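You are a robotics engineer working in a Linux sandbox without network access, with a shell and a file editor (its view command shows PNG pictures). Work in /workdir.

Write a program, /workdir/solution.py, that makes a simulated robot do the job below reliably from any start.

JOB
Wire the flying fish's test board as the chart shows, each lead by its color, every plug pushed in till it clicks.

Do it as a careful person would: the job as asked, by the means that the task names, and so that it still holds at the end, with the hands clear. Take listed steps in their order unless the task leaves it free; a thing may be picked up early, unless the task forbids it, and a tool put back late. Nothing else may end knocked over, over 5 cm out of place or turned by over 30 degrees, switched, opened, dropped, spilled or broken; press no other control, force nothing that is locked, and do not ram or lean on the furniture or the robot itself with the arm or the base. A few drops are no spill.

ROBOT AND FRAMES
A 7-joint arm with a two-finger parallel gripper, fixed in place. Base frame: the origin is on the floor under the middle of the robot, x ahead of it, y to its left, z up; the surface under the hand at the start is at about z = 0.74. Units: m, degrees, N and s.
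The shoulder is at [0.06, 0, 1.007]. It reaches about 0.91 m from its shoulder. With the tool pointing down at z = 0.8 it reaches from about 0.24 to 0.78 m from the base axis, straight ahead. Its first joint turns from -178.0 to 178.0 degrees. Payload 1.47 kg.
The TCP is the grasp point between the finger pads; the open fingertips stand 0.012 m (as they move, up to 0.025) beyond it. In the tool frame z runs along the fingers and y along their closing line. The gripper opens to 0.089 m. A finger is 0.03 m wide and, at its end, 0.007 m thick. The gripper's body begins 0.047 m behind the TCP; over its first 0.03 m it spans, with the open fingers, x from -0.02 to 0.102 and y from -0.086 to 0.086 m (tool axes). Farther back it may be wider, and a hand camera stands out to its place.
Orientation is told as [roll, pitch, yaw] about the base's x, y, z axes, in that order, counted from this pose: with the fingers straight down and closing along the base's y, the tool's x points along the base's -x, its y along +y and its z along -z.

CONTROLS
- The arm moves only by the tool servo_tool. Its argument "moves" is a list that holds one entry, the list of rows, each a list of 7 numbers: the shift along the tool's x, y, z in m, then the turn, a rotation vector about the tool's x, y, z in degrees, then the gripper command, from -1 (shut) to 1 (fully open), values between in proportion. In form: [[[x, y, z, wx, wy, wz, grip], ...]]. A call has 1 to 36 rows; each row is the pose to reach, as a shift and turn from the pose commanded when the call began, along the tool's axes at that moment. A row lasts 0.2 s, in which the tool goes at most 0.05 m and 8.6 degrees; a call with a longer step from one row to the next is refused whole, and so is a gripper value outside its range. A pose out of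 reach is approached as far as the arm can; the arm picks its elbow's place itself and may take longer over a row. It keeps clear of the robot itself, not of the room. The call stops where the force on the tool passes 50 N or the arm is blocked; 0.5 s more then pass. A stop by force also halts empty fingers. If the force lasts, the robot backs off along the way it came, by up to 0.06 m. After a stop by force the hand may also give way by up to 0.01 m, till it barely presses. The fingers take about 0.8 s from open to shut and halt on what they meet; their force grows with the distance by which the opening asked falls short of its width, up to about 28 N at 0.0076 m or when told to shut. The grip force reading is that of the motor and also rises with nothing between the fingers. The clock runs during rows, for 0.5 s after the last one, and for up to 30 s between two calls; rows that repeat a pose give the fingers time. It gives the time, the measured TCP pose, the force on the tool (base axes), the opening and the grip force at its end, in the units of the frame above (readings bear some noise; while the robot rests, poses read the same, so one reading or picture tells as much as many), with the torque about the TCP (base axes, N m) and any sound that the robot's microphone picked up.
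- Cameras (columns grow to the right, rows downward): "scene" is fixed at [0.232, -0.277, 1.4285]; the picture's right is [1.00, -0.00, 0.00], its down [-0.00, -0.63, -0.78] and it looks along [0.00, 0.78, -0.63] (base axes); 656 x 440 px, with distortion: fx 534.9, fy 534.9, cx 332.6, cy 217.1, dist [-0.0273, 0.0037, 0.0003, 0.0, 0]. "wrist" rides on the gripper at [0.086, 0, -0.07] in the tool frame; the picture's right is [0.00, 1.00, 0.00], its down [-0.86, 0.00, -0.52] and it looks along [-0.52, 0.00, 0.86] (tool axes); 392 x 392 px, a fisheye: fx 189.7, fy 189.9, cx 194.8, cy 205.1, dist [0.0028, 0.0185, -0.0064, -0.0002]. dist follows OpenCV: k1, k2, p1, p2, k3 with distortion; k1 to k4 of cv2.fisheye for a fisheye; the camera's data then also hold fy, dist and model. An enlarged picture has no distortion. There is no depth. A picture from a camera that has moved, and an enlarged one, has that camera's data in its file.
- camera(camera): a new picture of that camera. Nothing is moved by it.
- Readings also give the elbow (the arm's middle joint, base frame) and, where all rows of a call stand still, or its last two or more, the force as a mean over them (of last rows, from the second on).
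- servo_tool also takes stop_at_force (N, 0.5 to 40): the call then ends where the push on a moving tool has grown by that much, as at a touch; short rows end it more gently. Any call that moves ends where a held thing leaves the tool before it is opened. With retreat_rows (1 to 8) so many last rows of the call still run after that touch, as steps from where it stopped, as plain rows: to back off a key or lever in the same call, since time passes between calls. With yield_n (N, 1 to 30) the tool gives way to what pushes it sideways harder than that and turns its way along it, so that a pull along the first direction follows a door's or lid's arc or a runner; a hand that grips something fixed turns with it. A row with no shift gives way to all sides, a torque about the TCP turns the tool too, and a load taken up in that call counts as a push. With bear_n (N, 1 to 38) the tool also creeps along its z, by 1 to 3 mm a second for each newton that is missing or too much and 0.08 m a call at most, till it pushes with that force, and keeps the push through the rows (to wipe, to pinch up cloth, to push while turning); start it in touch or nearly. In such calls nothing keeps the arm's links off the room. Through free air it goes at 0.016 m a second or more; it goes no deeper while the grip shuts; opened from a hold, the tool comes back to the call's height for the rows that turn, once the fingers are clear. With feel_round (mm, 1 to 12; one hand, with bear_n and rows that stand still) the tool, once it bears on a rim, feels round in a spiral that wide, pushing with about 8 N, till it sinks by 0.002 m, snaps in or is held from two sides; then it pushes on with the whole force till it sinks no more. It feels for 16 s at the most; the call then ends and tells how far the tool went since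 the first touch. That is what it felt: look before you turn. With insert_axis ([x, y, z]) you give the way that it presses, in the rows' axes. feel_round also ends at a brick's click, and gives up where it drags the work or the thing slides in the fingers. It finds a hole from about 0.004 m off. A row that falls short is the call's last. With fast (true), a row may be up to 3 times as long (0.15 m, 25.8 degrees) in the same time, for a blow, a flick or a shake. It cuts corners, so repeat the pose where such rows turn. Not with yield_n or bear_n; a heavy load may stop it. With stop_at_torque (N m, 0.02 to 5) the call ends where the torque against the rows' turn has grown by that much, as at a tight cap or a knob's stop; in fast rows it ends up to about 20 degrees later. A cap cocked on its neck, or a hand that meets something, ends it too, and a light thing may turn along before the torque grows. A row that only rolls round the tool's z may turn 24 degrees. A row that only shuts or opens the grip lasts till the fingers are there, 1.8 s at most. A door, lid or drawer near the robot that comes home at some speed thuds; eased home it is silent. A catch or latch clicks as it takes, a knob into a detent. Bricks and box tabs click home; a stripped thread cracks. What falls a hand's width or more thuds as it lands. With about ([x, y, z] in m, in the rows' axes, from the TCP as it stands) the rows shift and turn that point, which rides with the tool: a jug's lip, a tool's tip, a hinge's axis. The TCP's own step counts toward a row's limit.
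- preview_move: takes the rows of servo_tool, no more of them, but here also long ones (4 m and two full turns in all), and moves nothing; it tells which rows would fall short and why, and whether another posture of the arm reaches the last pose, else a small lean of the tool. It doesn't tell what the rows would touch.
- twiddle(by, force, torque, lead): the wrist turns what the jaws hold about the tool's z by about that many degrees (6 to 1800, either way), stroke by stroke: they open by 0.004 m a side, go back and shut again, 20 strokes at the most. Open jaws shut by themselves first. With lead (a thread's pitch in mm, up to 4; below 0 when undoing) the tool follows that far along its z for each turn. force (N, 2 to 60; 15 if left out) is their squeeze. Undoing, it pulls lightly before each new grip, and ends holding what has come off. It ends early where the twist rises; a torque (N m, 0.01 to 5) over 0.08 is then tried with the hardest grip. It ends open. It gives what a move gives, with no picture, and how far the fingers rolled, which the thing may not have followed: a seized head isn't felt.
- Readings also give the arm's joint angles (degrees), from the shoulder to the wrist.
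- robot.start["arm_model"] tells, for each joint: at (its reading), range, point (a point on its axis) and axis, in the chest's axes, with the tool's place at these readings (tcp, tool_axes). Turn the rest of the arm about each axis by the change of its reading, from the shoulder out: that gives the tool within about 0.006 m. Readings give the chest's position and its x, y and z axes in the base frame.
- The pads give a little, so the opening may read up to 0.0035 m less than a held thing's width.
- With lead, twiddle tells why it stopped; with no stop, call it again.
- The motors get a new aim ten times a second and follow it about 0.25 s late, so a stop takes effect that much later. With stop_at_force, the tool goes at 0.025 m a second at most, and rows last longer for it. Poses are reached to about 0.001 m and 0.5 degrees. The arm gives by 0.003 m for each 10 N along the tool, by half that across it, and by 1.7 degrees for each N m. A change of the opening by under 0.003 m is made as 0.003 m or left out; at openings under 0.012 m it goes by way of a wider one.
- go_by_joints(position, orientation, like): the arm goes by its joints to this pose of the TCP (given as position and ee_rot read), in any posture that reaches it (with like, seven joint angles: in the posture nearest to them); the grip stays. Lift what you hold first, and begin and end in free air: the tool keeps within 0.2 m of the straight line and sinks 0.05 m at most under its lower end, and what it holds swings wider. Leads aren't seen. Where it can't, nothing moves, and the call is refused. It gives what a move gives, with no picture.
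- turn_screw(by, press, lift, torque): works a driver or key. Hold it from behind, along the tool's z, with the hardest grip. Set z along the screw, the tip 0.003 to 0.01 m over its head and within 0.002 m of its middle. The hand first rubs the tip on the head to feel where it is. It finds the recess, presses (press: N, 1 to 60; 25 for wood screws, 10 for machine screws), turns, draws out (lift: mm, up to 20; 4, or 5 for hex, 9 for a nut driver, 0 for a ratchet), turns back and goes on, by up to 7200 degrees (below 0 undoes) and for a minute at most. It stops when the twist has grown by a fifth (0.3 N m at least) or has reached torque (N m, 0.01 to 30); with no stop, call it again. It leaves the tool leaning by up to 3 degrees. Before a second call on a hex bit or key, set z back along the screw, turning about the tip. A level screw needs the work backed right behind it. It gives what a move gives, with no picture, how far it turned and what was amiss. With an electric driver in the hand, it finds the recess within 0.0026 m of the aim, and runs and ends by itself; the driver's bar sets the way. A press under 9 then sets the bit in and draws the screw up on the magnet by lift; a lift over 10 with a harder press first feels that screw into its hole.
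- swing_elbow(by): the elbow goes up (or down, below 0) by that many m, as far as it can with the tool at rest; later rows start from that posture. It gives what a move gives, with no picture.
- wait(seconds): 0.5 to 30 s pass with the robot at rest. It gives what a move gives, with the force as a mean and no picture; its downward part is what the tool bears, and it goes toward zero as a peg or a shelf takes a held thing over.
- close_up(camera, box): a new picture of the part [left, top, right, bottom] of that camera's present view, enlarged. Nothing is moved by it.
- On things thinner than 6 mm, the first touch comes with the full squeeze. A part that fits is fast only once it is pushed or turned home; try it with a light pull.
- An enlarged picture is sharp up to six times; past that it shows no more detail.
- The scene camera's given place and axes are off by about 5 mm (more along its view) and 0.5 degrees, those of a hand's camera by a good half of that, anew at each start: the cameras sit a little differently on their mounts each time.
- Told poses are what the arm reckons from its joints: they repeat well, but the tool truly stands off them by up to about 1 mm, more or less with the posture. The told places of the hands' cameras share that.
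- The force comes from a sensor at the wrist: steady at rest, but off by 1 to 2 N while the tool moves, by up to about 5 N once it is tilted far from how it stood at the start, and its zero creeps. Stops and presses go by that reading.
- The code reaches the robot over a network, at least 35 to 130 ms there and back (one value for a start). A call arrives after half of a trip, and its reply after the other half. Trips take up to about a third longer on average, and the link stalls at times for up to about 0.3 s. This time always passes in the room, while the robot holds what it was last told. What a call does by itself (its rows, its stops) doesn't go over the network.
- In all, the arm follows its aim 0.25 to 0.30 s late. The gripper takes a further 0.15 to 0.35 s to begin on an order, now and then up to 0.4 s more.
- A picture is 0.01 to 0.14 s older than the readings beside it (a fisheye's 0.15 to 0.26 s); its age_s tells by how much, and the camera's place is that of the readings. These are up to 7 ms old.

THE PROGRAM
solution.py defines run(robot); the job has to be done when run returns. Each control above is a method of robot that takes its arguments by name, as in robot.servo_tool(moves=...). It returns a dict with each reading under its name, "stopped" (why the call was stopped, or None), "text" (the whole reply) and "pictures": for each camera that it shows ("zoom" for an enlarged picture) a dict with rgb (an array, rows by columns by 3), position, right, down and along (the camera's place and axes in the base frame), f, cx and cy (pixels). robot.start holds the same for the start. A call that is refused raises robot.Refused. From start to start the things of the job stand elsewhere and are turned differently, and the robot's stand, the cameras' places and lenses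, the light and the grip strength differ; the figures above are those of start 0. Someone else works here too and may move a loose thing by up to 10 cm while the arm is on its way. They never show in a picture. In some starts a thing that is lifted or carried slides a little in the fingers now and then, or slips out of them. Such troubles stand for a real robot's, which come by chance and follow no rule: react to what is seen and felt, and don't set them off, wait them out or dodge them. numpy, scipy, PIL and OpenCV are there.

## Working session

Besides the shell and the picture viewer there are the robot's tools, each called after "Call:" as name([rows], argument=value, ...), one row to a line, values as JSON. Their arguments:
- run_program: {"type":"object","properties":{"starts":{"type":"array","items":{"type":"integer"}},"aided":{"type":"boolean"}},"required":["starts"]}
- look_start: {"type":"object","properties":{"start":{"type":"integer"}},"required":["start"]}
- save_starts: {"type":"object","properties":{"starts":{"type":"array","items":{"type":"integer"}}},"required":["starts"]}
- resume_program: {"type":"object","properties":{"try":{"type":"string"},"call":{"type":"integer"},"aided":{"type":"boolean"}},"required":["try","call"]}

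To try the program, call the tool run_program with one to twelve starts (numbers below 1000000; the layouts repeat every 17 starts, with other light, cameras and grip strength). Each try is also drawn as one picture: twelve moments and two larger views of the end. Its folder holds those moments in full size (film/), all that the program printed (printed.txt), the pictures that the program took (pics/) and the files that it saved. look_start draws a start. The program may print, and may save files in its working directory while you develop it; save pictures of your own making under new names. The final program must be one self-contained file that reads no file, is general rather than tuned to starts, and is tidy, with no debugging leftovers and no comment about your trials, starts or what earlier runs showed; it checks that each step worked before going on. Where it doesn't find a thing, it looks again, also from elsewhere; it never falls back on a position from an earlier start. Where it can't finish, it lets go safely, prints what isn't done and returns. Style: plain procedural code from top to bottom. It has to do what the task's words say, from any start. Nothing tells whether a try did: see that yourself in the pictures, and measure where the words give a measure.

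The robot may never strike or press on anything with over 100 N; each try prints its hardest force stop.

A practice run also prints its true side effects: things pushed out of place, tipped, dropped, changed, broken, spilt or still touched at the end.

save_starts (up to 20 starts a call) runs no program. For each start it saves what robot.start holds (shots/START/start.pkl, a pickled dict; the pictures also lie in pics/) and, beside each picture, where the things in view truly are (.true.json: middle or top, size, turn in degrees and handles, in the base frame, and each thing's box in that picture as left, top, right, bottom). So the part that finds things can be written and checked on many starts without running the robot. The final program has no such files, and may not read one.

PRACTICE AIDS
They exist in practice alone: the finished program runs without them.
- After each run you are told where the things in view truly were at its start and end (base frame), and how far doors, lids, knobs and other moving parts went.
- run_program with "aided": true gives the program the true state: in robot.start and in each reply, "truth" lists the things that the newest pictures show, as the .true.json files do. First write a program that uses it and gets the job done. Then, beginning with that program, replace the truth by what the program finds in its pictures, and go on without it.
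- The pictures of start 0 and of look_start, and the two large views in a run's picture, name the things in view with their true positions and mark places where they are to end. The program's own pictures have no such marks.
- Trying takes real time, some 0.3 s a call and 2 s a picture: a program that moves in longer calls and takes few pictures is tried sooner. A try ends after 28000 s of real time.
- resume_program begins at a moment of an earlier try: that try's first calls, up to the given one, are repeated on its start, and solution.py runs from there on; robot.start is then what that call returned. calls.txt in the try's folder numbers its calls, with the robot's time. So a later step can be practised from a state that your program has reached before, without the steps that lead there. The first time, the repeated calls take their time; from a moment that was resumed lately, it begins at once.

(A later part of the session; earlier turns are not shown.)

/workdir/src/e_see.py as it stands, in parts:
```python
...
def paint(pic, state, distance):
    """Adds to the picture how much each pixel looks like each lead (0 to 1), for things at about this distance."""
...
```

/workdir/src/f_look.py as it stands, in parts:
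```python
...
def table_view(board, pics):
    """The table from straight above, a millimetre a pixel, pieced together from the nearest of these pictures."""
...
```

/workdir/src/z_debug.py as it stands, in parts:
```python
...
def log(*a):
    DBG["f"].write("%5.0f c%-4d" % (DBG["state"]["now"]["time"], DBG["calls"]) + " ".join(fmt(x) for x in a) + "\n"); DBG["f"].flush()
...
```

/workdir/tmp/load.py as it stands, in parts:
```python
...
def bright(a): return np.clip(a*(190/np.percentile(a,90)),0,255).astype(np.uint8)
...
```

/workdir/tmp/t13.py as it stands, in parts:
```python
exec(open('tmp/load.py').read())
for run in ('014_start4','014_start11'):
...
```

```bash
cd /workdir; awk 'NR%12==1' tmp/mem.txt | cut -c1-150 | head; cat > tmp/lg.sh <<'E'
#!/bin/bash
grep -v -e option -e ' step ' -e checkpoint -e ' found ' -e ' width 0.012' runs/$1/log.txt | sed 's/stopped in row \([0-9]*\): the force on the tool changed by as much as was asked; the commanded pose now lies on the row.s line, as far along as the tool got/TOUCH\1/; s/score [0-9.]* //; s/filled 1.000 //; s/0\.0000/0/g; s/000\b//g; s/ tilt 90//' | grep -v 'down \[-\?0\(.000[0-9]\)\? -\?0\(.000[0-9]\)\? -\?0\(.000[0-9]\)\?\]' | cut -c7- | sed 's/  */ /g' | cut -c1-${2:-170}
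E
tmp/lg.sh 016_start1 | grep -v -e 'in hand' -e ' fit ' -e ' plan ' | head -70
```

```text
05:57:04 272 0.00 0.03 0.06 2/132 2940 13/0:21 12/0:15 5/0:00 4/0:00 3/0:00 2/0:00 2/0:00 
06:01:04 1171 0.40 0.33 0.18 2/157 3114 218/0:14 214/0:13 194/0:14 189/0:14 168/0:14 158/0:14 18/0:16 
06:05:04 1318 0.42 0.37 0.23 1/159 3225 219/0:25 218/0:25 217/0:32 213/0:30 200/0:31 199/0:24 18/0:18 
06:09:04 1295 0.43 0.40 0.28 1/159 3335 221/0:38 219/0:43 218/0:40 212/0:38 198/0:33 195/0:41 18/0:19 
06:13:05 1247 0.37 0.37 0.28 1/157 3444 221/0:47 221/0:58 220/0:47 218/0:43 177/0:50 160/0:55 18/0:21 
06:17:05 1184 0.64 0.44 0.32 2/158 3555 221/0:58 221/0:57 221/1:08 167/1:20 165/1:04 161/0:54 18/0:22 
06:21:05 1007 0.17 0.29 0.27 2/148 3682 224/1:16 221/1:05 207/1:41 200/1:13 16/0:23 15/0:02 15/0:02 
06:25:06 963 0.53 0.40 0.32 2/148 3792 224/1:26 221/1:13 217/1:25 187/2:22 16/0:24 15/0:02 15/0:03 
06:29:06 822 0.17 0.31 0.29 3/143 3911 238/1:36 216/1:33 201/3:02 16/0:25 15/0:03 15/0:03 15/0:03 
06:33:06 607 0.30 0.32 0.30 2/138 4029 214/1:49 153/1:50 15/0:26 15/0:03 15/0:04 13/0:30 5/0:00 
c3 board {origin:[0.4127 0.4411 0.740], angle:-45.7} 0.794
c5 table 0.740
c25 calibrated {origin:[0.4108 0.4448 0.740], angle:-45.0} [0.0014 0.0012 0.0050 -0.0067 0.0067 -0.0010] 44 10
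c31 TAKE green LAMP 0
c63 CLICK LAMP [-0.6197 0.1185 0.2578]
c71 TAKE green RECEIVER 3 0
c100 CLICK RECEIVER 3 [-0.712 -0.715 -0.3377]
c108 TAKE blue RECEIVER 2 0
c120 swung [5.5 20.4 39.0 123.4 -19.3 41.8 12.4] [-0.0111 0.0111 0.0040]
c139 CLICK RECEIVER 2 [-0.805 0.1983 0.2530]
c142 swung [21.8 23.1 24.1 108.5 -11.9 51.1 6.8] [-0.0179 0.0183 0.0058]
c148 TAKE blue TAIL 0.777
c156 down [0.0011 0.0002 0.0006] True [-0.3 -0.3 0.2]
c178 CLICK TAIL [-0.4557 -0.6530 -0.5759]
c184 swung [23.3 -16.4 16.7 132.7 5.3 63.3 -7.8] [0.0222 -0.0292 0.0049]
c187 TAKE black RECEIVER PWR 12.5
c196 width 0.0131 [-0.3 -0.2 -0.6]
c216 CLICK RECEIVER PWR [-1.060 -0.1452 -0.0961]
c224 socket RECEIVER PWR True -0.0002 0.6111 0.764
c224 TAKE black SWITCH OUT 1.010
c232 down [0.0014 -0.0005 0.0007] True [-0.5 -0.3 0.2]
c253 CLICK SWITCH OUT [-0.901 -1.279 0.3283]
c261 socket SWITCH OUT True -0.0008 0.5432 0.6421
c261 socket RECEIVER PWR True -0 0.6237 0.800
c261 TAKE yellow POD 0
c288 CLICK POD [-0.854 1.064 1.521]
c296 socket SWITCH OUT True -0.0006 0.5460 0.6410
c296 TAKE yellow RECEIVER 1 0.2909
c309 swung [73.4 17.8 -26.0 123.7 11.9 40.7 -5.4] [0.0582 -0.0541 0.0240]
c326 CLICK RECEIVER 1 [-0.825 -1.507 -0.4720]
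c334 socket SWITCH OUT True -0.0007 0.5385 0.5937
c334 socket RECEIVER PWR True -0.0003 0.6130 0.748
c334 TAKE red SWITCH IN 0
c365 CLICK SWITCH IN [-0.977 -0.4150 0.0874]
c373 socket SWITCH OUT True -0.0009 0.5488 0.5496
c373 socket RECEIVER PWR True -0.0006 0.5994 0.6191
c373 TAKE red BATTERY 15.6
c383 slid [-0.0002 -0.0004 0.0003] False [-0.6 0 -0.1]
c386 haul stopped TOUCH16 [1.800 -1.100 -1.] 0.0125 [0.0137 -0.0538 -0.0010]
c387 haul stopped TOUCH3 [2.3 -1.400 -1.] 0.0125 [0.0166 -0.0473 -0.0022]
c388 haul stopped TOUCH3 [2.9 -2.0 -1.200] 0.0125 [0.0199 -0.0411 -0.0024]
c389 haul stopped TOUCH3 [2.5 -2.3 -1.100] 0.0125 [0.0232 -0.0360 -0.0028]
c390 haul stopped TOUCH2 [2.6 -2.1 -1.200] 0.0125 [0.0251 -0.0342 -0.0050]
c390 put down at [-0.1530 -0.1 0.0060]
c392 haul stopped TOUCH3 [3.2 -1.600 -1.300] 0.0125 [0.0074 -0.0014 -0.0005]
c393 haul stopped TOUCH2 [2.9 -1.500 -1.100] 0.0125 [0.0072 -0.0018 -0.0004]
c396 SHORT [0.0024 -0.0024 -0.0024] -0.2 [39.1 20.4 32.2 116.4 -15.9 47.5 54.8]
c397 FAILED
c399 STOPPED stopped in row 3: the force on the tool passed its limit at 76 N (the readings are from after the stop); the commanded pose is now the measured one
c401 HEARD pop, thud
c401 STOPPED stopped in row 8: the held thing left the tool; the commanded pose is now the measured one
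c404 socket SWITCH OUT True -0.0023 0.1811 0.824
c404 socket RECEIVER PWR True -0.0014 0 0
c404 socket RECEIVER 1 True -0.0014 0 0
c404 socket RECEIVER 2 True -0.0014 0 0
c404 socket RECEIVER 3 True -0.0014 0 0
c404 TAKE red BATTERY 20.9
c411 swung [44.4 19.9 20.3 120.8 -10.8 40.7 84.3] [-0.0230 0.0108 0.0049]
c417 swung [57.2 28.0 17.7 107.3 -11.5 46.6 36.2] [-0.0252 0.0069 0.0062]
c433 CLICK BATTERY [-0.798 -0.901 -0.1398]
c441 socket SWITCH OUT True 0.0001 0.1508 0.0004
c441 socket RECEIVER 1 False -0.0011 0.2753 1.
c441 socket RECEIVER 2 False 0.0002 0.3870 1.
c441 socket RECEIVER 3 False 0.0002 0.4224 1.
c441 TAKE blue RECEIVER 2 0
c455 HEARD pop
c478 CLICK RECEIVER 2 [-1.017 0.3680 0.1270]
c486 socket RECEIVER 1 False -0.0011 0.2798 1.
c486 socket RECEIVER 3 False 0.0002 0.4383 1.
c486 TAKE green RECEIVER 3 0
```

```bash
cd /workdir && grep -n -A14 'c389 ' runs/016_start1/log.txt | cut -c1-220 | head -30; sed -n 384,404p runs/016_start1/calls.txt; tmp/lg.sh 016_start1 | sed -n '/c486 TAKE/,$p' | grep -v -e 'in hand' | head -40; ls runs/016_start1/film
```

```text
311:  567 c389    haul stopped stopped in row 3: the force on the tool changed by as much as was asked; the commanded pose now lies on the row's line, as far along as the tool got [2.5 -2.3 -1.100] 0.0125 [0.0232 -0.0360
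312-  568 c390    haul stopped stopped in row 2: the force on the tool changed by as much as was asked; the commanded pose now lies on the row's line, as far along as the tool got [2.6 -2.1 -1.200] 0.0125 [0.0251 -0.0342
313-  568 c390    put down at [-0.1530 -0.1000 0.0060]
314-  571 c392    haul stopped stopped in row 3: the force on the tool changed by as much as was asked; the commanded pose now lies on the row's line, as far along as the tool got [3.2 -1.600 -1.300] 0.0125 [0.0074 -0.00
315-  572 c393    haul stopped stopped in row 2: the force on the tool changed by as much as was asked; the commanded pose now lies on the row's line, as far along as the tool got [2.9 -1.500 -1.100] 0.0125 [0.0072 -0.00
316-  578 c396    SHORT [0.0024 -0.0024 -0.0024] -0.2000 [39.1 20.4 32.2 116.4 -15.9 47.5 54.8]
317-  580 c397    FAILED
318-  580 c397 checkpoint
319-  581 c399    STOPPED stopped in row 3: the force on the tool passed its limit at 76 N (the readings are from after the stop); the commanded pose is now the measured one
320-  583 c401    HEARD pop, thud
321-  583 c401    STOPPED stopped in row 8: the held thing left the tool; the commanded pose is now the measured one
322-  588 c404    socket SWITCH OUT True -0.0023 0.1811 0.824
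323-  588 c404    socket RECEIVER PWR True -0.0014 0.0000 0.0000
324-  588 c404    socket RECEIVER 1 True -0.0014 0.0000 0.0000
325-  588 c404    socket RECEIVER 2 True -0.0014 0.0000 0.0000
384 554.3 s servo_tool
385 557.2 s servo_tool
386 562.4 s servo_tool
387 563.9 s servo_tool
388 565.3 s servo_tool
389 566.7 s servo_tool
390 568.0 s servo_tool
391 569.1 s servo_tool
392 571.0 s servo_tool
393 572.5 s servo_tool
394 575.0 s servo_tool
395 576.9 s servo_tool
396 578.5 s servo_tool
397 579.6 s servo_tool
398 580.6 s servo_tool
399 582.6 s servo_tool
400 582.8 s close_up
401 585.2 s servo_tool
402 585.3 s close_up
403 587.8 s servo_tool
404 587.9 s close_up
c486 TAKE green RECEIVER 3 0
c490 fit green [0.1205 0.0001 0.0337] [0.711 0.703 0.0239] [0.716 0.3830 0.2395] err [-0.0001 -0.0017 -0.0008]
c490 plan {cost:0, yaw:-135.4, lean:[0 0 0], opening:0.0220, flat:False, off:[0 0 0]}
c498 HEARD pop
c519 CLICK RECEIVER 3 [-0.853 -0.2533 -0.3007]
c527 socket RECEIVER 1 False -0.0013 0.2719 1.
c527 TAKE yellow RECEIVER 1 0
c531 fit yellow [0.0406 -0.0010 0.0339] [0.705 0.710 0.0043] [0.4516 0.2591 0.1878] err [-0.0004 -0.0018 -0.0004]
c531 plan {cost:0, yaw:-134.8, lean:[0 0 0], opening:0.0220, flat:False, off:[0 0 0]}
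c539 HEARD pop
c561 CLICK RECEIVER 1 [-1.109 0.5061 0.4128]
c569 TAKE black RECEIVER PWR 2.3
c573 fit black [0.0657 -0.2205 0.0059] [-0.971 -0.2364 -0.0312] [0.6410 0.3415] err [-0.0017 0.0006 0]
c573 plan {cost:2.1, yaw:13.7, lean:[0 0 0], opening:0.0220, flat:True, off:[0 0 0]}
c583 haul stopped TOUCH5 [-0.4 -0.4 0.1] 0.0125 [-0.0047 -0.0050 0.0027]
c584 haul stopped TOUCH2 [-0.5 -0.4 0.2] 0.0125 [-0.0048 -0.0051 0.0027]
c584 put down at [-0.0110 -0.1 0.0060]
c589 FAILED
c596 TAKE black RECEIVER PWR 7.3
c600 fit black [-0.0109 -0.0735 0.0064] [0.713 0.701 -0.0098] [0.4680 0.2307] err [-0.0001 -0.0002 0.0003]
c600 plan {cost:47.2, yaw:-135.5, lean:[0 0 0], opening:0.0195, flat:True, off:[-0.0320 0.0013 -0.0003]}
c600 FAILED
c606 TAKE black RECEIVER PWR 20.6
c610 not seen
c610 plan None
c610 FAILED
c616 TAKE black RECEIVER PWR 43.5
c621 fit black [-0.0106 -0.0731 0.0058] [0.712 0.703 0.0060] [0.5150 0.2233] err [0.0003 -0.0006 -0.0005]
c621 plan {cost:48.9, yaw:-135.4, lean:[0 0 0], opening:0.0195, flat:True, off:[-0.0320 0.0013 0.0002]}
c621 FAILED
c628 TAKE black SWITCH OUT 22.1
c630 swung [31.7 -23.6 -34.4 156.5 -18.1 44.9 -118.1] [-0.0020 0.0702 0.0248]
c633 not seen
c633 plan None
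c633 FAILED
c639 TAKE black SWITCH OUT 23.8
c641 swung [50.6 -35.9 -23.5 166.3 -18.1 48.6 -109.1] [-0.0090 0.0152 0.0049]
c644 not seen
c644 plan None
c644 FAILED
00_0s.png
01_52s.png
02_87s.png
03_144s.png
04_232s.png
05_327s.png
06_506s.png
07_662s.png
08_816s.png
09_1013s.png
10_1189s.png
11_1456s.png
```

View /workdir/runs/016_start1/film.png

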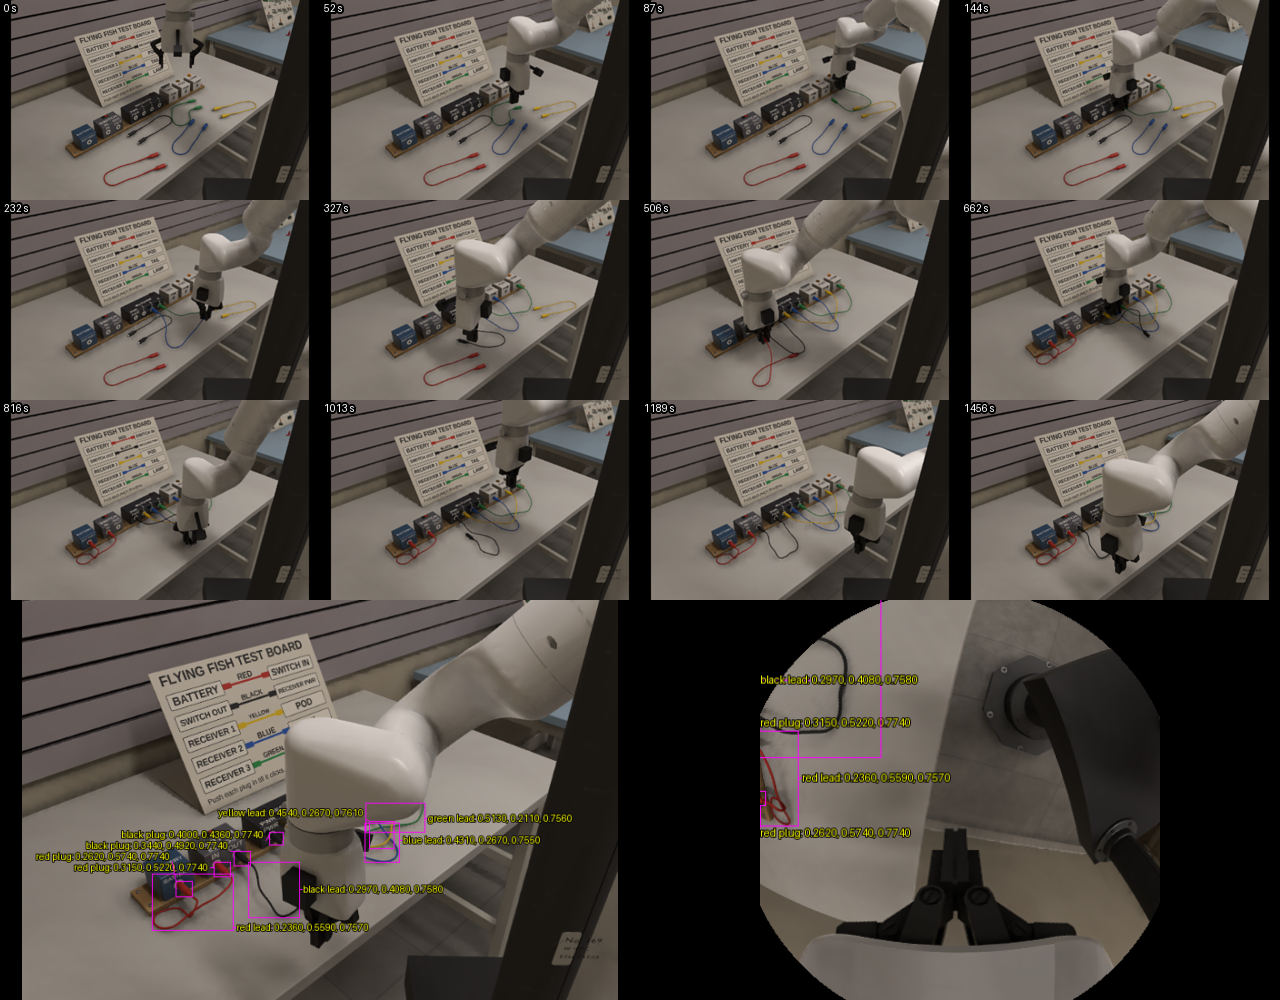

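```bash
cd /workdir && cat tmp/mont.py; ls runs/016_start1/pics | sed -n '95,125p' | grep png | tr '\n' ' '; grep -n -e survey <(ls runs/016_start1) | head -14 | tr '\n' ' '; cat > tmp/sv.py <<'E'
# sv.py run dNNN ... : survey mosaics
exec(open('tmp/load.py').read())
run=sys.argv[1]; ims=[]
for n in sys.argv[2:]:
    fn=glob.glob('runs/%s/d%03d_*.pkl'%(run,int(n)))[0]; d=pickle.load(open(fn,'rb')); st=d['state']
    if 'survey' in fn:
        pics=[paint(p,st,0.3) for p in d['pics']]; v=table_view(st['board'],pics)
        im=bright(v['rgb'])[::-1,150:1000].copy()
    else:
        im=np.hstack([cv2.resize(bright(p['rgb']),(int(308*p['rgb'].shape[1]/p['rgb'].shape[0]),308)) for p in d['pics']])
        im=np.pad(im,((0,0),(0,max(0,850-im.shape[1])),(0,0)))[:,:850].copy()
    cv2.putText(im,'%s t=%.0f'%(fn.split('/')[-1][:-4],d['time']),(4,300),0,0.5,(255,0,255),1); ims.append(im[:308])
if len(ims)%2 and len(ims)>1: ims.append(ims[0]*0)
out=np.vstack([np.hstack(ims[i:i+2]) for i in range(0,len(ims),2)])
cv2.imwrite('tmp/o.png',out[...,::-1])
E
cat > tmp/dl.py <<'E'
import pickle,sys,glob
print(' '.join('%s@%.0f'%(f.split('/')[-1][1:6],pickle.load(open(f,'rb'))['time']) for f in sorted(glob.glob('runs/%s/d*.pkl'%sys.argv[1])) if len(sys.argv)<3 or sys.argv[2] in f))
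E
python3 tmp/dl.py 016_start1 survey
```

```text
import cv2,numpy as np
def mont(ims,cols,out,size=(392,392),labels=None):
    T=[]
    for i,a in enumerate(ims):
        s=min(size[0]/a.shape[1],size[1]/a.shape[0]); b=cv2.resize(a,None,fx=s,fy=s,interpolation=cv2.INTER_AREA if s<1 else cv2.INTER_LINEAR)
        t=np.zeros((size[1],size[0],3),np.uint8); t[:b.shape[0],:b.shape[1]]=b[:size[1],:size[0]]
        if labels: cv2.putText(t,str(labels[i]),(4,16),0,0.55,(0,255,255),2)
        T.append(t)
    while len(T)%cols: T.append(T[0]*0)
    cv2.imwrite(out,np.vstack([np.hstack(T[i:i+cols]) for i in range(0,len(T),cols)])[:,:,::-1])
173_zoom.png 175_zoom.png 178_zoom.png 180_zoom.png 189_zoom.png 213_zoom.png 216_zoom.png 218_zoom.png 221_zoom.png 223_zoom.png 233_zoom.png 254_zoom.png 256_zoom.png 258_zoom.png 261_zoom.png 48:d001_survey.pkl 51:d004_survey.pkl 54:d007_survey.pkl 57:d010_survey.pkl 60:d013_survey.pkl 63:d016_survey.pkl 66:d019_survey.pkl 69:d022_survey.pkl 72:d025_survey.pkl 75:d028_survey.pkl 77:d030_survey.pkl 80:d033_survey.pkl 83:d036_survey.pkl 86:d039_survey.pkl 001_s@44 004_s@99 007_s@156 010_s@212 013_s@267 016_s@320 019_s@370 022_s@419 025_s@480 028_s@535 030_s@588 033_s@643 036_s@698 039_s@748 042_s@799 045_s@849 047_s@869 049_s@885 051_s@907 053_s@924 055_s@941 056_s@972 059_s@1016 062_s@1073 064_s@1091 066_s@1109 068_s@1128 070_s@1147 072_s@1165 074_s@1184 076_s@1200 078_s@1218 080_s@1235 082_s@1253 084_s@1270 086_s@1287 088_s@1304 090_s@1322 092_s@1340 094_s@1358 096_s@1374 098_s@1393 100_s@1410 102_s@1428 104_s@1447
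```

```bash
cd /workdir && python3 tmp/sv.py 016_start1 28 29 30 33 45 64
```

```text
(no output)
```

View /workdir/tmp/o.png

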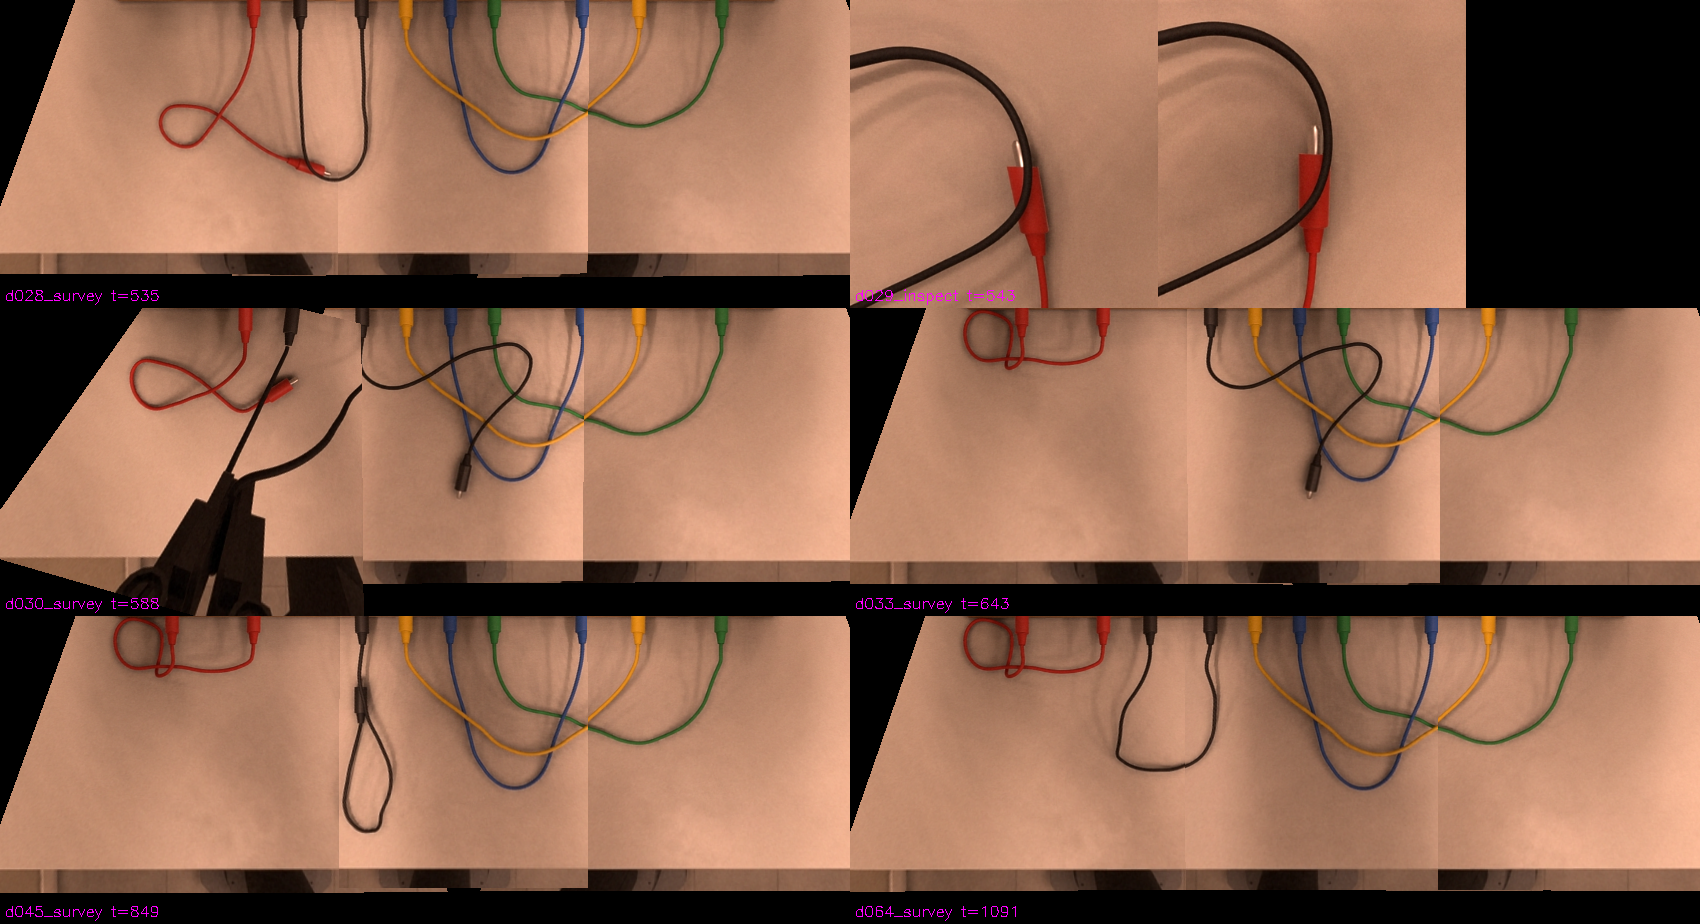

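```bash
cd /workdir && tmp/lg.sh 016_start0 150 | grep -v -e 'in hand' -e ' fit ' -e 'socket .* True' -e swung -e pinched | head -90; python3 tmp/dl.py 016_start0 survey
```

```text
c3 board {origin:[0.2682 0.5884 0.740], angle:-44.7} 0.781
c5 table 0.740
c26 calibrated {origin:[0.2677 0.5864 0.740], angle:-45.0} [-0.0006 0.0003 -0.0044 -0.0091 0.0003 0.0025] 40 10
c33 TAKE black SWITCH OUT 0.0258
c37 plan {cost:0, yaw:-56.9, lean:[0 0 0], opening:0.0220, flat:True, off:[0 0 0]}
c63 CLICK SWITCH OUT [-0.3535 -0.6693 -0.808]
c71 TAKE red BATTERY 0
c75 plan {cost:0, yaw:-221.8, lean:[0 0 0], opening:0.0220, flat:True, off:[0 0 0]}
c101 CLICK BATTERY [-0.3180 0.1355 0.3686]
c109 TAKE red SWITCH IN 0
c113 plan {cost:0, yaw:-224.0, lean:[0 0 0], opening:0.0220, flat:True, off:[0 0 0]}
c140 CLICK SWITCH IN [-0.0017 -1.262 0.3513]
c148 TAKE black RECEIVER PWR 46.0
c148 drag black [-0.0460 -0.0860 0.0250] to [-0.0800 -0.2200 0.0060] {yaw:-95.0, length:0.0610, cost:-0.956}
c156 haul stopped TOUCH2 [1. 2.5 -0.700] 0.0020 [0.1117 0.0685 0.0020]
c157 haul stopped TOUCH2 [1.800 4.3 -1.600] 0.0020 [0.1108 0.0676 0.0019]
c157 dragged TOUCH2 0.0020 [1.800 4.3 -1.600]
c167 TAKE green RECEIVER 3 13.4
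c171 plan {cost:17.1, yaw:-243.9, lean:[5 0 0], opening:0.0195, flat:True, off:[0.0120 0.0012 0.0005]}
c175 down [-0.0007 0.0010 0.0005] True [-0.3 0 0.6]
c177 slid [-0.0004 0 0.0002] False [0 0.1 0.1]
c199 CLICK RECEIVER 3 [-0.0194 -0.2674 0.1682]
c208 TAKE green LAMP 9.5
c212 plan {cost:8.2, yaw:-226.1, lean:[0 0 0], opening:0.0220, flat:True, off:[0.0120 -0 0.0001]}
c218 slid [-0.0008 0 -0.0004] False [-0.3 0.1 0]
c240 CLICK LAMP [-0.2101 -0.5827 -0.0272]
c249 TAKE blue RECEIVER 2 15.0
c253 plan {cost:15.0, yaw:-206.9, lean:[10 0 0], opening:0.0220, flat:True, off:[0 0 0]}
c258 width 0.0132 [-0.5 0.2 0]
c278 CLICK RECEIVER 2 [-0.1830 0.1903 0.6222]
c286 TAKE blue TAIL 8.9
c290 plan {cost:13.2, yaw:-253.4, lean:[0 0 0], opening:0.0220, flat:True, off:[-0.0080 -0 0.0001]}
c297 slid [0.0028 -0.0113 -0.0003] True [-0.6 1. 0.5]
c302 put down at [0.2220 -0.1170 0.0060]
c307 FAILED
c315 TAKE black RECEIVER PWR 46.0
c315 drag black [0.0380 -0.1710 0.0250] to [-0.0400 -0.2 0.0060] {yaw:-15.0, length:0.1150, cost:-0.5143}
c320 down [0.0008 0.0005 0.0068] True [-0.700 -0.1 0.700]
c327 not seen
c327 plan None
c327 FAILED
c334 TAKE black RECEIVER PWR 0
c338 plan {cost:5.8, yaw:-116.7, lean:[0 0 0], opening:0.0220, flat:True, off:[0.0056 0 0.0021]}
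c345 slid [0.0003 -0.0006 0.0004] False [-0.5 0.4 -0.2]
c350 put down at [-0.0040 -0.1 0.0060]
c355 FAILED
c362 TAKE black RECEIVER PWR 0
c366 plan {cost:5.8, yaw:-81.5, lean:[0 0 0], opening:0.0220, flat:True, off:[0.0057 -0 0.0020]}
c372 slid [-0.0005 0.0004 -0.0004] False [-0.800 0.4 -0.2]
c376 put down at [-0.0040 -0.1 0.0060]
c381 FAILED
c388 TAKE black RECEIVER PWR 0
c392 plan {cost:5.8, yaw:-109.2, lean:[0 0 0], opening:0.0220, flat:True, off:[0.0054 -0 0.0025]}
c398 slid [0.0006 -0.0002 -0.0004] False [-1. 0.4 -0.2]
c402 put down at [-0.0040 -0.1 0.0060]
c407 FAILED
c414 TAKE yellow POD 0
c419 plan {cost:0, yaw:-49.5, lean:[0 0 0], opening:0.0220, flat:True, off:[0 0 0]}
c442 CLICK POD [-0.4457 -0.4387 -0.0238]
c450 TAKE yellow RECEIVER 1 0
c455 plan {cost:0, yaw:-34.8, lean:[0 0 0], opening:0.0220, flat:True, off:[0 0 0]}
c480 CLICK RECEIVER 1 [-0.2767 -1.140 0.1707]
c488 TAKE black RECEIVER PWR 40.0
c492 plan {cost:5.8, yaw:-108.9, lean:[0 0 0], opening:0.0220, flat:True, off:[0.0055 -0 0.0025]}
c498 slid [-0.0004 -0 -0.0006] False [-0.700 0.4 -0.2]
c502 put down at [-0.0040 -0.1 0.0060]
c507 FAILED
c515 TAKE black RECEIVER PWR 66.0
c515 drag black [0.0200 -0.1140 0.0250] to [-0.0300 -0.1900 0.0060] {yaw:-55.0, length:0.0410, cost:-0.5572}
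c523 dragged None 0.0015 [-0.800 0.5 -0.2]
c533 TAKE black RECEIVER PWR 2.0
c537 plan {cost:0, yaw:-97.6, lean:[0 -25.0 0], opening:0.0220, flat:True, off:[0 0 0]}
c557 CLICK RECEIVER PWR [-0.2281 -2.4 -0.768]
c577 SHORT [0.0435 -0.0435 -0.0004] -0.1354 [103.2 58.4 23.1 24.0 -19.5 99.3 67.6]
c578 SHORT [0.0424 -0.0434 -0.0013] -0.1354 [103.9 58.0 19.6 24.5 -16.5 98.7 67.1]
c579 drag blue [0.0430 -0.1910 0.0250] to [0.0800 -0.1400 0.0060] {yaw:-135.0, length:0.0610, cost:-0.6452}
c587 dragged None 0.0029 [-1.500 0.3 -0.2]
c607 SHORT [0.0424 -0.0434 -0.0012] 0.0646 [103.6 58.3 21.5 24.1 -18.3 99.0 67.2]
c608 SHORT [0.0426 -0.0434 -0.0011] 0.0646 [103.6 58.3 21.5 24.0 -18.2 99.1 67.2]
c609 drag blue [0.0770 -0.1520 0.0250] to [0.0800 -0.0900 0.0060] {yaw:-105.0, length:0.0830, cost:-0.803}
c614 down [0.0010 -0.0003 0.0005] True [-1.200 0.700 0.4]
c617 dragged None 0.0020 [-1.300 0.1 -0.3]
c638 SHORT [0.0425 -0.0433 0] -0.1354 [104.8 57.4 15.1 25.0 -12.8 98.3 66.3]
c639 SHORT [0.0427 -0.0432 0.0005] -0.1354 [104.6 56.8 15.3 26.1 -12.8 97.7 66.4]
c640 drag blue [0.0890 -0.1690 0.0250] to [0.1100 -0.1100 0.0060] {yaw:-125.0, length:0.1010, cost:-0.6337}
c648 dragged None 0.0020 [-1.300 0.4 -0.3]
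c659 SHORT [0.0639 -0.0329 -0.0099] 0.0646 [101.8 59.1 21.0 24.0 -18.2 98.2 65.2]
c660 SHORT [0.0633 -0.0328 -0.0097] 0.0646 [101.9 59.3 20.9 23.7 -18.1 98.2 65.2]
c669 drag blue [0.0870 -0.1320 0.0250] to [-0.0100 -0.1700 0.0060] {yaw:-115.0, length:0.0370, cost:-0.815}
c677 haul stopped TOUCH8 [2.0 1.400 -0.4] 0.0020 [0.0455 -0.0166 0.0009]
001_s@44 004_s@94 007_s@147 010_s@202 011_s@235 014_s@291 017_s@348 020_s@397 023_s@450 025_s@482 028_s@524 031_s@565 034_s@605 037_s@654 040_s@711 043_s@752 044_s@785 047_s@833 048_s@848 049_s@879 050_s@893 051_s@924 052_s@939 053_s@971 054_s@984 055_s@1020 056_s@1036 057_s@1067 058_s@1080 059_s@1111 060_s@1123 061_s@1154 062_s@1168 063_s@1199 064_s@1214 065_s@1244 066_s@1258 067_s@1296 068_s@1326 069_s@1359 072_s@1403 075_s@1442 078_s@1481 079_s@1517 082_s@1565 083_s@1581 084_s@1613 085_s@1627 086_s@1659 087_s@1673 088_s@1705 089_s@1719 090_s@1751 091_s@1765 092_s@1798 093_s@1811 094_s@1843 095_s@1856 096_s@1889 097_s@1905 098_s@1938 099_s@1953 100_s@1986 101_s@2000 102_s@2033 103_s@2048
```

```bash
cd /workdir && tmp/lg.sh 016_start11 150 | grep -v -e 'socket .* True' -e swung -e pinched | sed -n '/CLICK LAMP/,$p' | head -40; python3 tmp/dl.py 016_start11 | cut -c1-600
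```

```text
c373 CLICK LAMP [-1.319 1.032 -0.0556]
c381 TAKE green RECEIVER 3 46.0
c385 fit green [0.3848 -0.0184 0.0070] [0.5844 -0.811 -0.0217] [0.3136 0.1998] err [0.0002 0 0.0009]
c385 plan None
c385 FAILED
c391 TAKE green RECEIVER 3 56.0
c395 fit green [0.3846 -0.0186 0.0083] [0.5814 -0.814 -0.0027] [0.3023 0.1997] err [-0 -0.0002 0.0019]
c395 plan None
c395 FAILED
c401 TAKE green RECEIVER 3 66.0
c405 fit green [0.3851 -0.0184 0.0060] [0.5791 -0.815 -0.0057] [0.3264 0.2079] err [0.0004 0.0001 -0.0003]
c405 plan None
c405 FAILED
c412 TAKE green RECEIVER 3 76.0
c416 fit green [0.3855 -0.0185 0.0068] [0.5822 -0.813 0] [0.2960 0.1817] err [0.0009 0.0001 0.0004]
c416 plan None
c416 FAILED
c422 TAKE red BATTERY 55.3
c422 drag red [-0.1210 -0.1180 0.0250] to [-0.1700 -0.0900 0.0060] {yaw:-75.1, length:0.0550, cost:-0.827}
c429 down [0.0004 0.0006 0.0011] True [0 0.2 0.6]
c432 dragged None 0.0029 [0.4 -0.2 0.1]
c442 TAKE red BATTERY 0
c446 fit red [-0.0917 -0.1277 0.0075] [-0.0601 -0.998 -0.0248] [0.3800 0.2269] err [-0.0010 0.0003 0.0014]
c446 plan {cost:1.075, yaw:-273.4, lean:[0 0 0], opening:0.0220, flat:True, off:[0 0 0]}
c455 in hand [20.2 1.145 20.0] tip -0.0390 edges 0.4759 gap -0.3924 err [-0.0003 -0.0017 -0.0006]
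c474 CLICK BATTERY [-1.571 -0.4661 -0.1286]
c482 TAKE green RECEIVER 3 86.0
c486 fit green [0.3844 -0.0181 0.0060] [0.5854 -0.810 -0.0197] [0.3086 0.1934] err [-0.0002 0.0002 -0.0002]
c486 plan None
c486 FAILED
c492 TAKE green RECEIVER 3 96.0
c496 fit green [0.3850 -0.0177 0.0042] [0.6114 -0.783 -0.1117] [0.2800 0.1919] err [0.0004 0.0002 -0.0006]
c496 plan None
c496 FAILED
c502 TAKE green RECEIVER 3 106.0
c506 fit green [0.3851 -0.0187 0.0069] [0.5821 -0.813 -0.0113] [0.3027 0.1880] err [0.0005 -0.0002 0.0007]
c506 plan None
c506 FAILED
c512 TAKE green RECEIVER 3 116.0
c516 fit green [0.3850 -0.0185 0.0071] [0.5800 -0.814 -0.0135] [0.3183 0.1981] err [0.0003 -0 0.0009]
001_s@46 002_i@56 003_h@75 004_s@99 005_i@109 006_h@125 007_s@151 008_i@161 009_h@183 010_s@209 011_i@218 012_s@225 013_s@257 014_i@265 015_h@280 016_s@304 017_i@312 018_h@327 019_s@353 020_i@361 021_h@380 022_s@406 023_i@414 024_h@433 025_s@457 026_i@465 027_s@484 028_i@493 029_h@514 030_s@541 031_i@551 032_s@561 033_i@570 034_s@579 035_i@588 036_s@599 037_i@607 038_s@617 039_s@651 040_i@662 041_h@680 042_s@707 043_i@716 044_s@725 045_i@733 046_s@743 047_i@753 048_s@762 049_i@770 050_s@779 051_i@787 052_s@796 053_i@805 054_s@815 055_i@824 056_s@835 057_i@844 058_s@853 059_i@862 060_s@874 061_
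```

```bash
cd /workdir && python3 tmp/sv.py 016_start0 10 20 23 25 28 31 47 49 && cp tmp/o.png tmp/o1.png && python3 tmp/sv.py 016_start11 27 30 31 42
```

```text
(no output)
```

View /workdir/tmp/o1.png

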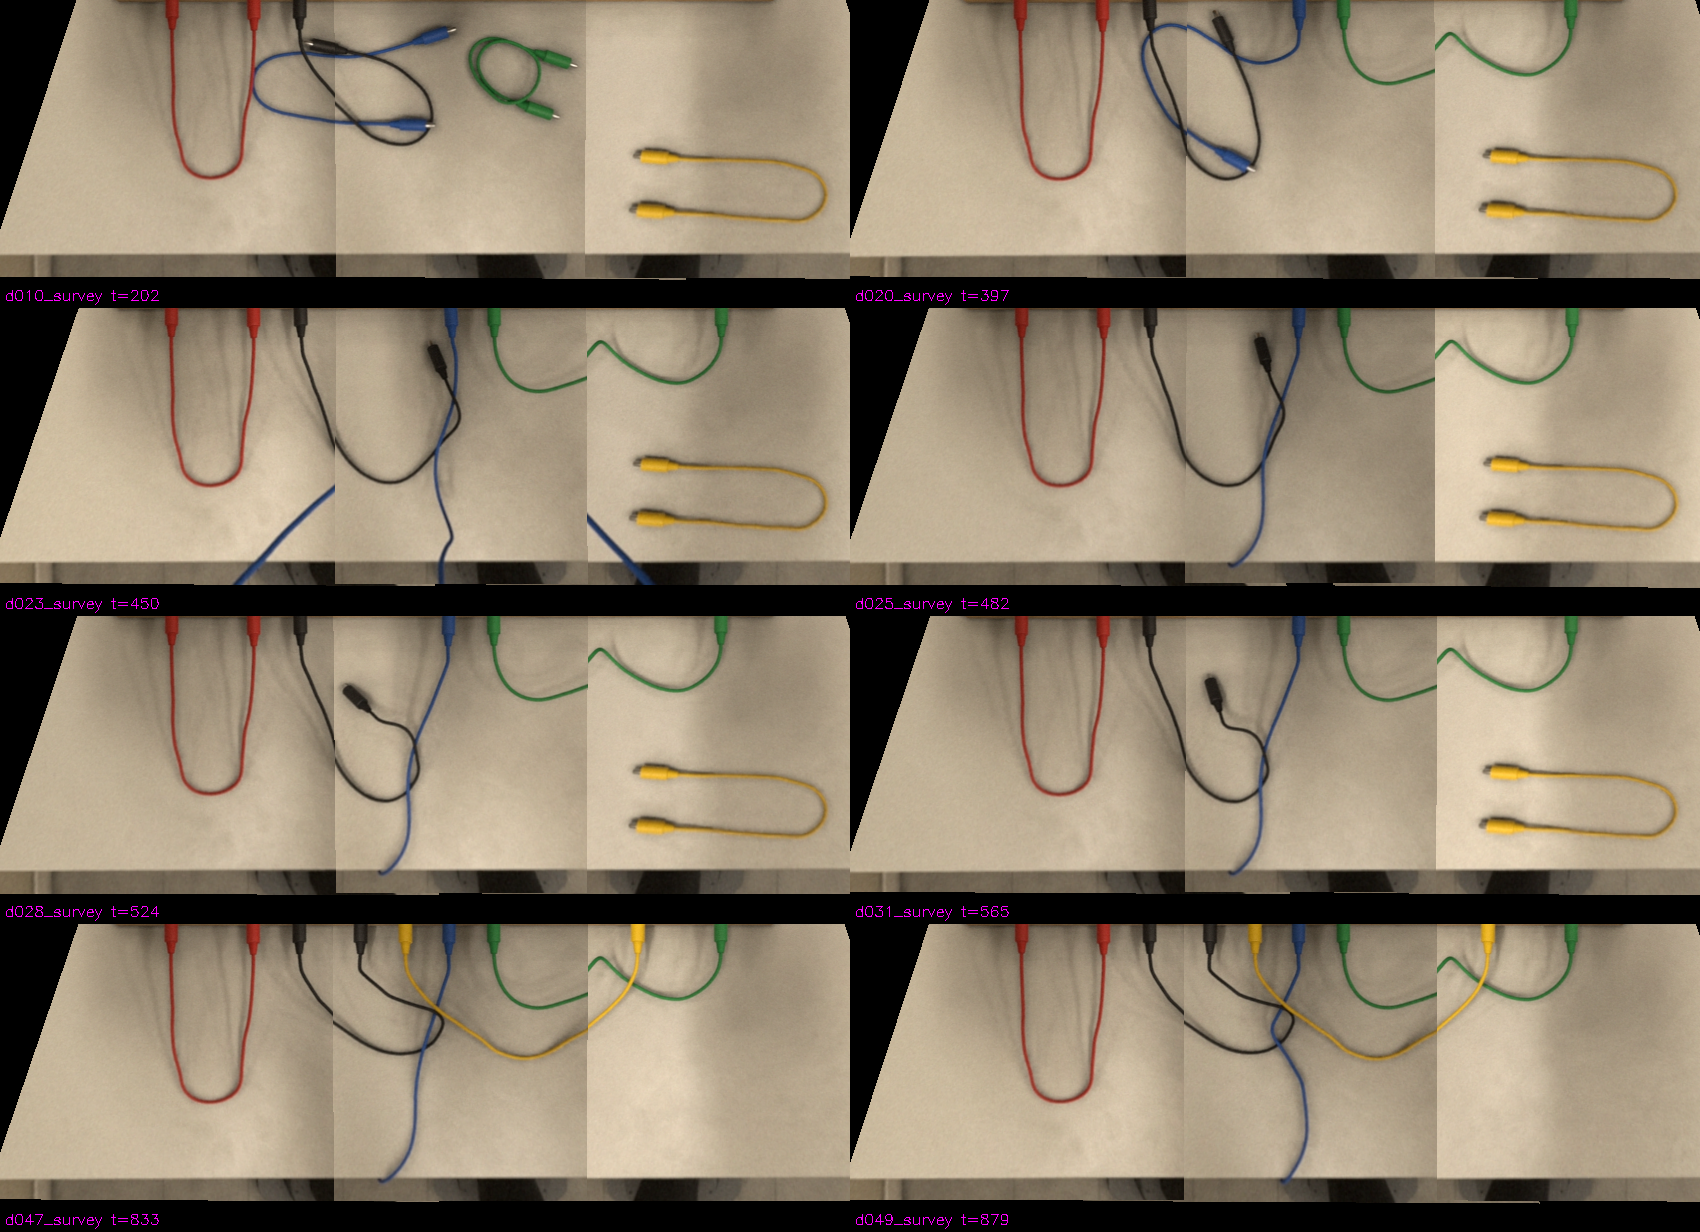

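View /workdir/tmp/o.png

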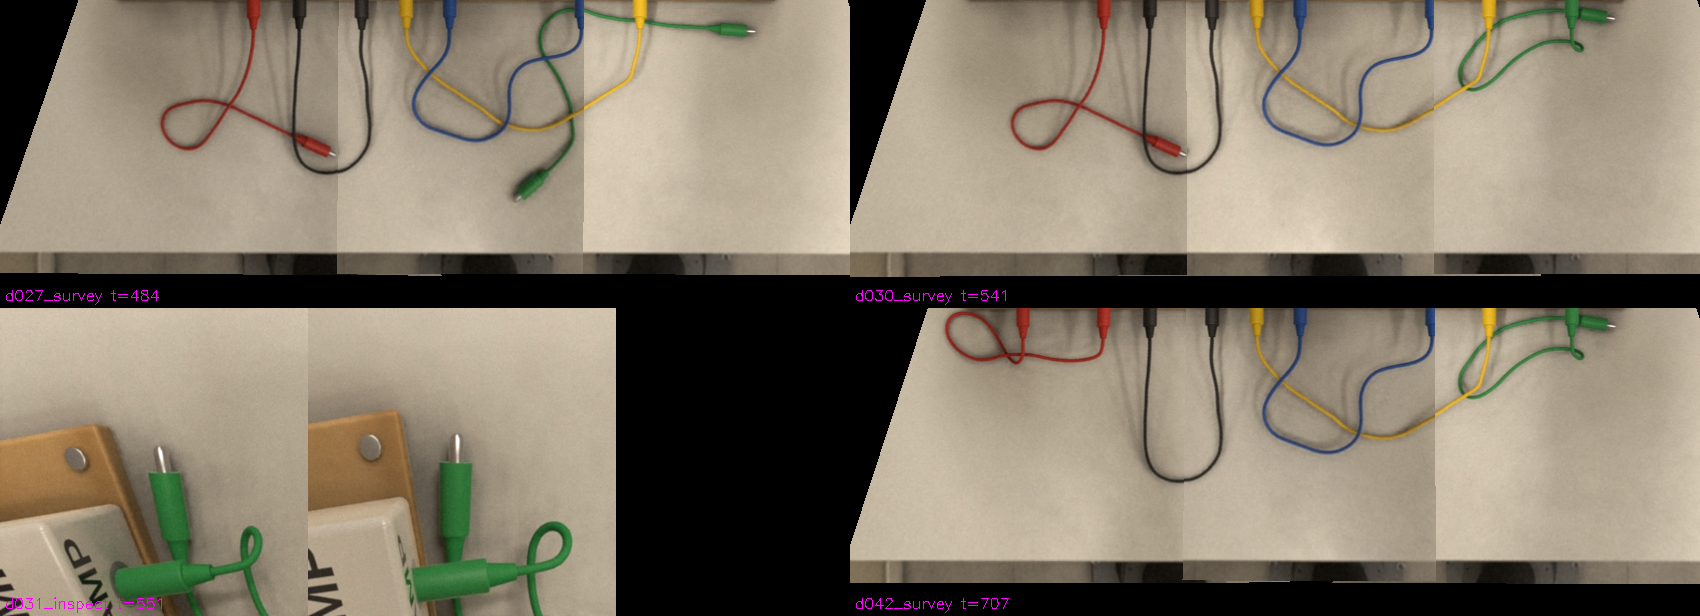

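```bash
cd /workdir && cat > tmp/st.py <<'E'
import re,sys,glob
rows=[]
for fn in sorted(sum([glob.glob('runs/%s*/log.txt'%a) for a in sys.argv[1:]],[])):
    L=open(fn).read()
    for blk in L.split(' TAKE ')[1:]:
        m=re.search(r'plan \{cost:([-\d.]+).*lean:\[(\S+) (\S+) .*off:\[(\S+) ',blk)
        if not m or float(m[1])>45: continue
        out='CLICK' if 'CLICK' in blk else 'fail'
        rows.append((fn.split('/')[1][4:],blk.split('\n')[0][:22],float(m[1]),float(m[2]),float(m[3]),round(float(m[4])*1000),out,blk.count('no click'),blk.count('haul stopped'),re.findall(r'in hand (\[.*?\]) tip (\S+)',blk)[:1]))
plain=[r for r in rows if r[2]<3 and abs(r[4])<1]
print('plain',len(plain),'fails',sum(r[6]!='CLICK' for r in plain),'retries',sum(r[7] for r in plain))
for r in rows:
    if r not in plain or r[6]!='CLICK' or r[7]: print(*r)
E
python3 tmp/st.py 016
```

```text
plain 51 fails 2 retries 0
start0 green RECEIVER 3 13.4 17.1 5.0 0.0 12 CLICK 0 0 [('[20.5 1.012 21.5]', '0.2637')]
start0 green LAMP 9.5 8.2 0.0 0.0 12 CLICK 0 0 [('[20.9 0.926 19.8]', '0.1111')]
start0 blue RECEIVER 2 15.0 15.0 10.0 0.0 0 CLICK 0 0 [('[20.8 1.340 21.6]', '0.969')]
start0 blue TAIL 8.9 13.2 0.0 0.0 -8 fail 0 0 [('[11.0 1.016 20.8]', '-1.975')]
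start0 black RECEIVER PWR 0.0 5.8 0.0 0.0 6 fail 0 0 [('[19.2 1.117 23.5]', '-29.5')]
start0 black RECEIVER PWR 0.0 5.8 0.0 0.0 6 fail 0 0 [('[18.7 0.744 21.1]', '-30.9')]
start0 black RECEIVER PWR 0.0 5.8 0.0 0.0 5 fail 0 0 [('[19.5 0.5733 22.8]', '-29.4')]
start0 black RECEIVER PWR 40. 5.8 0.0 0.0 6 fail 0 0 [('[20.2 0.893 21.3]', '-32.0')]
start0 black RECEIVER PWR 2.0 0.0 0.0 -25.0 0 CLICK 0 17 [('[18.1 0.884 18.6]', '-3.2')]
start0 black RECEIVER PWR 15. 18.0 0.0 0.0 33 fail 0 0 [('[17.1 0.925 20.9]', '-29.3')]
start0 black RECEIVER PWR 0.0 5.8 0.0 0.0 5 fail 0 0 [('[19.5 0.926 22.4]', '-32.4')]
start0 black RECEIVER PWR 42. 5.8 0.0 0.0 5 fail 0 0 [('[20.7 0.6627 21.9]', '-31.5')]
start0 black RECEIVER PWR 66. 8.7 0.0 -5.0 0 CLICK 0 4 [('[19.4 1.072 20.1]', '0.702')]
start1 black RECEIVER PWR 12. 15.7 -10.0 0.0 0 CLICK 0 0 [('[22.3 1.564 21.6]', '1.129')]
start1 red BATTERY 15.6 19.4 0.0 0.0 12 fail 0 7 []
start1 black RECEIVER PWR 2.3 2.1 0.0 0.0 0 fail 0 2 [('[22.1 1.207 19.5]', '0.4811')]
start1 black RECEIVER PWR 0.1 1.062 0.0 0.0 0 fail 0 2 [('[23.4 1.490 19.3]', '0.0809')]
start1 black SWITCH OUT 16.9 29.6 0.0 0.0 -32 CLICK 0 0 [('[19.5 1.883 20.2]', '0.5616')]
start11 yellow POD 0.0000 0.0 0.0 -4.7 0 CLICK 0 0 [('[19.8 1.088 19.8]', '-2.3')]
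start11 red BATTERY 11.4 12.4 0.0 0.0 18 fail 0 0 []
start3 green RECEIVER 3 7.5 7.5 5.0 0.0 0 CLICK 0 0 [('[19.7 0.844 20.9]', '-0.0143')]
start4 red BATTERY 6.1 6.9 0.0 0.0 6 CLICK 0 0 [('[20.7 0.844 21.4]', '-0.4987')]
start4 green RECEIVER 3 14.9 15.6 0.0 0.0 -8 CLICK 0 0 [('[20.4 0.771 21.1]', '-1.311')]
start4 blue TAIL 13.9 15.5 0.0 0.0 30 CLICK 0 0 [('[20.1 0.961 20.0]', '-0.1253')]
start5 black SWITCH OUT 8.5 8.4 0.0 0.0 6 CLICK 0 0 [('[18.9 -0.0520 19.7]', '0.0749')]
start5 blue RECEIVER 2 9.5 13.7 5.0 0.0 6 CLICK 0 0 [('[19.9 0.1720 21.1]', '0.2134')]
```

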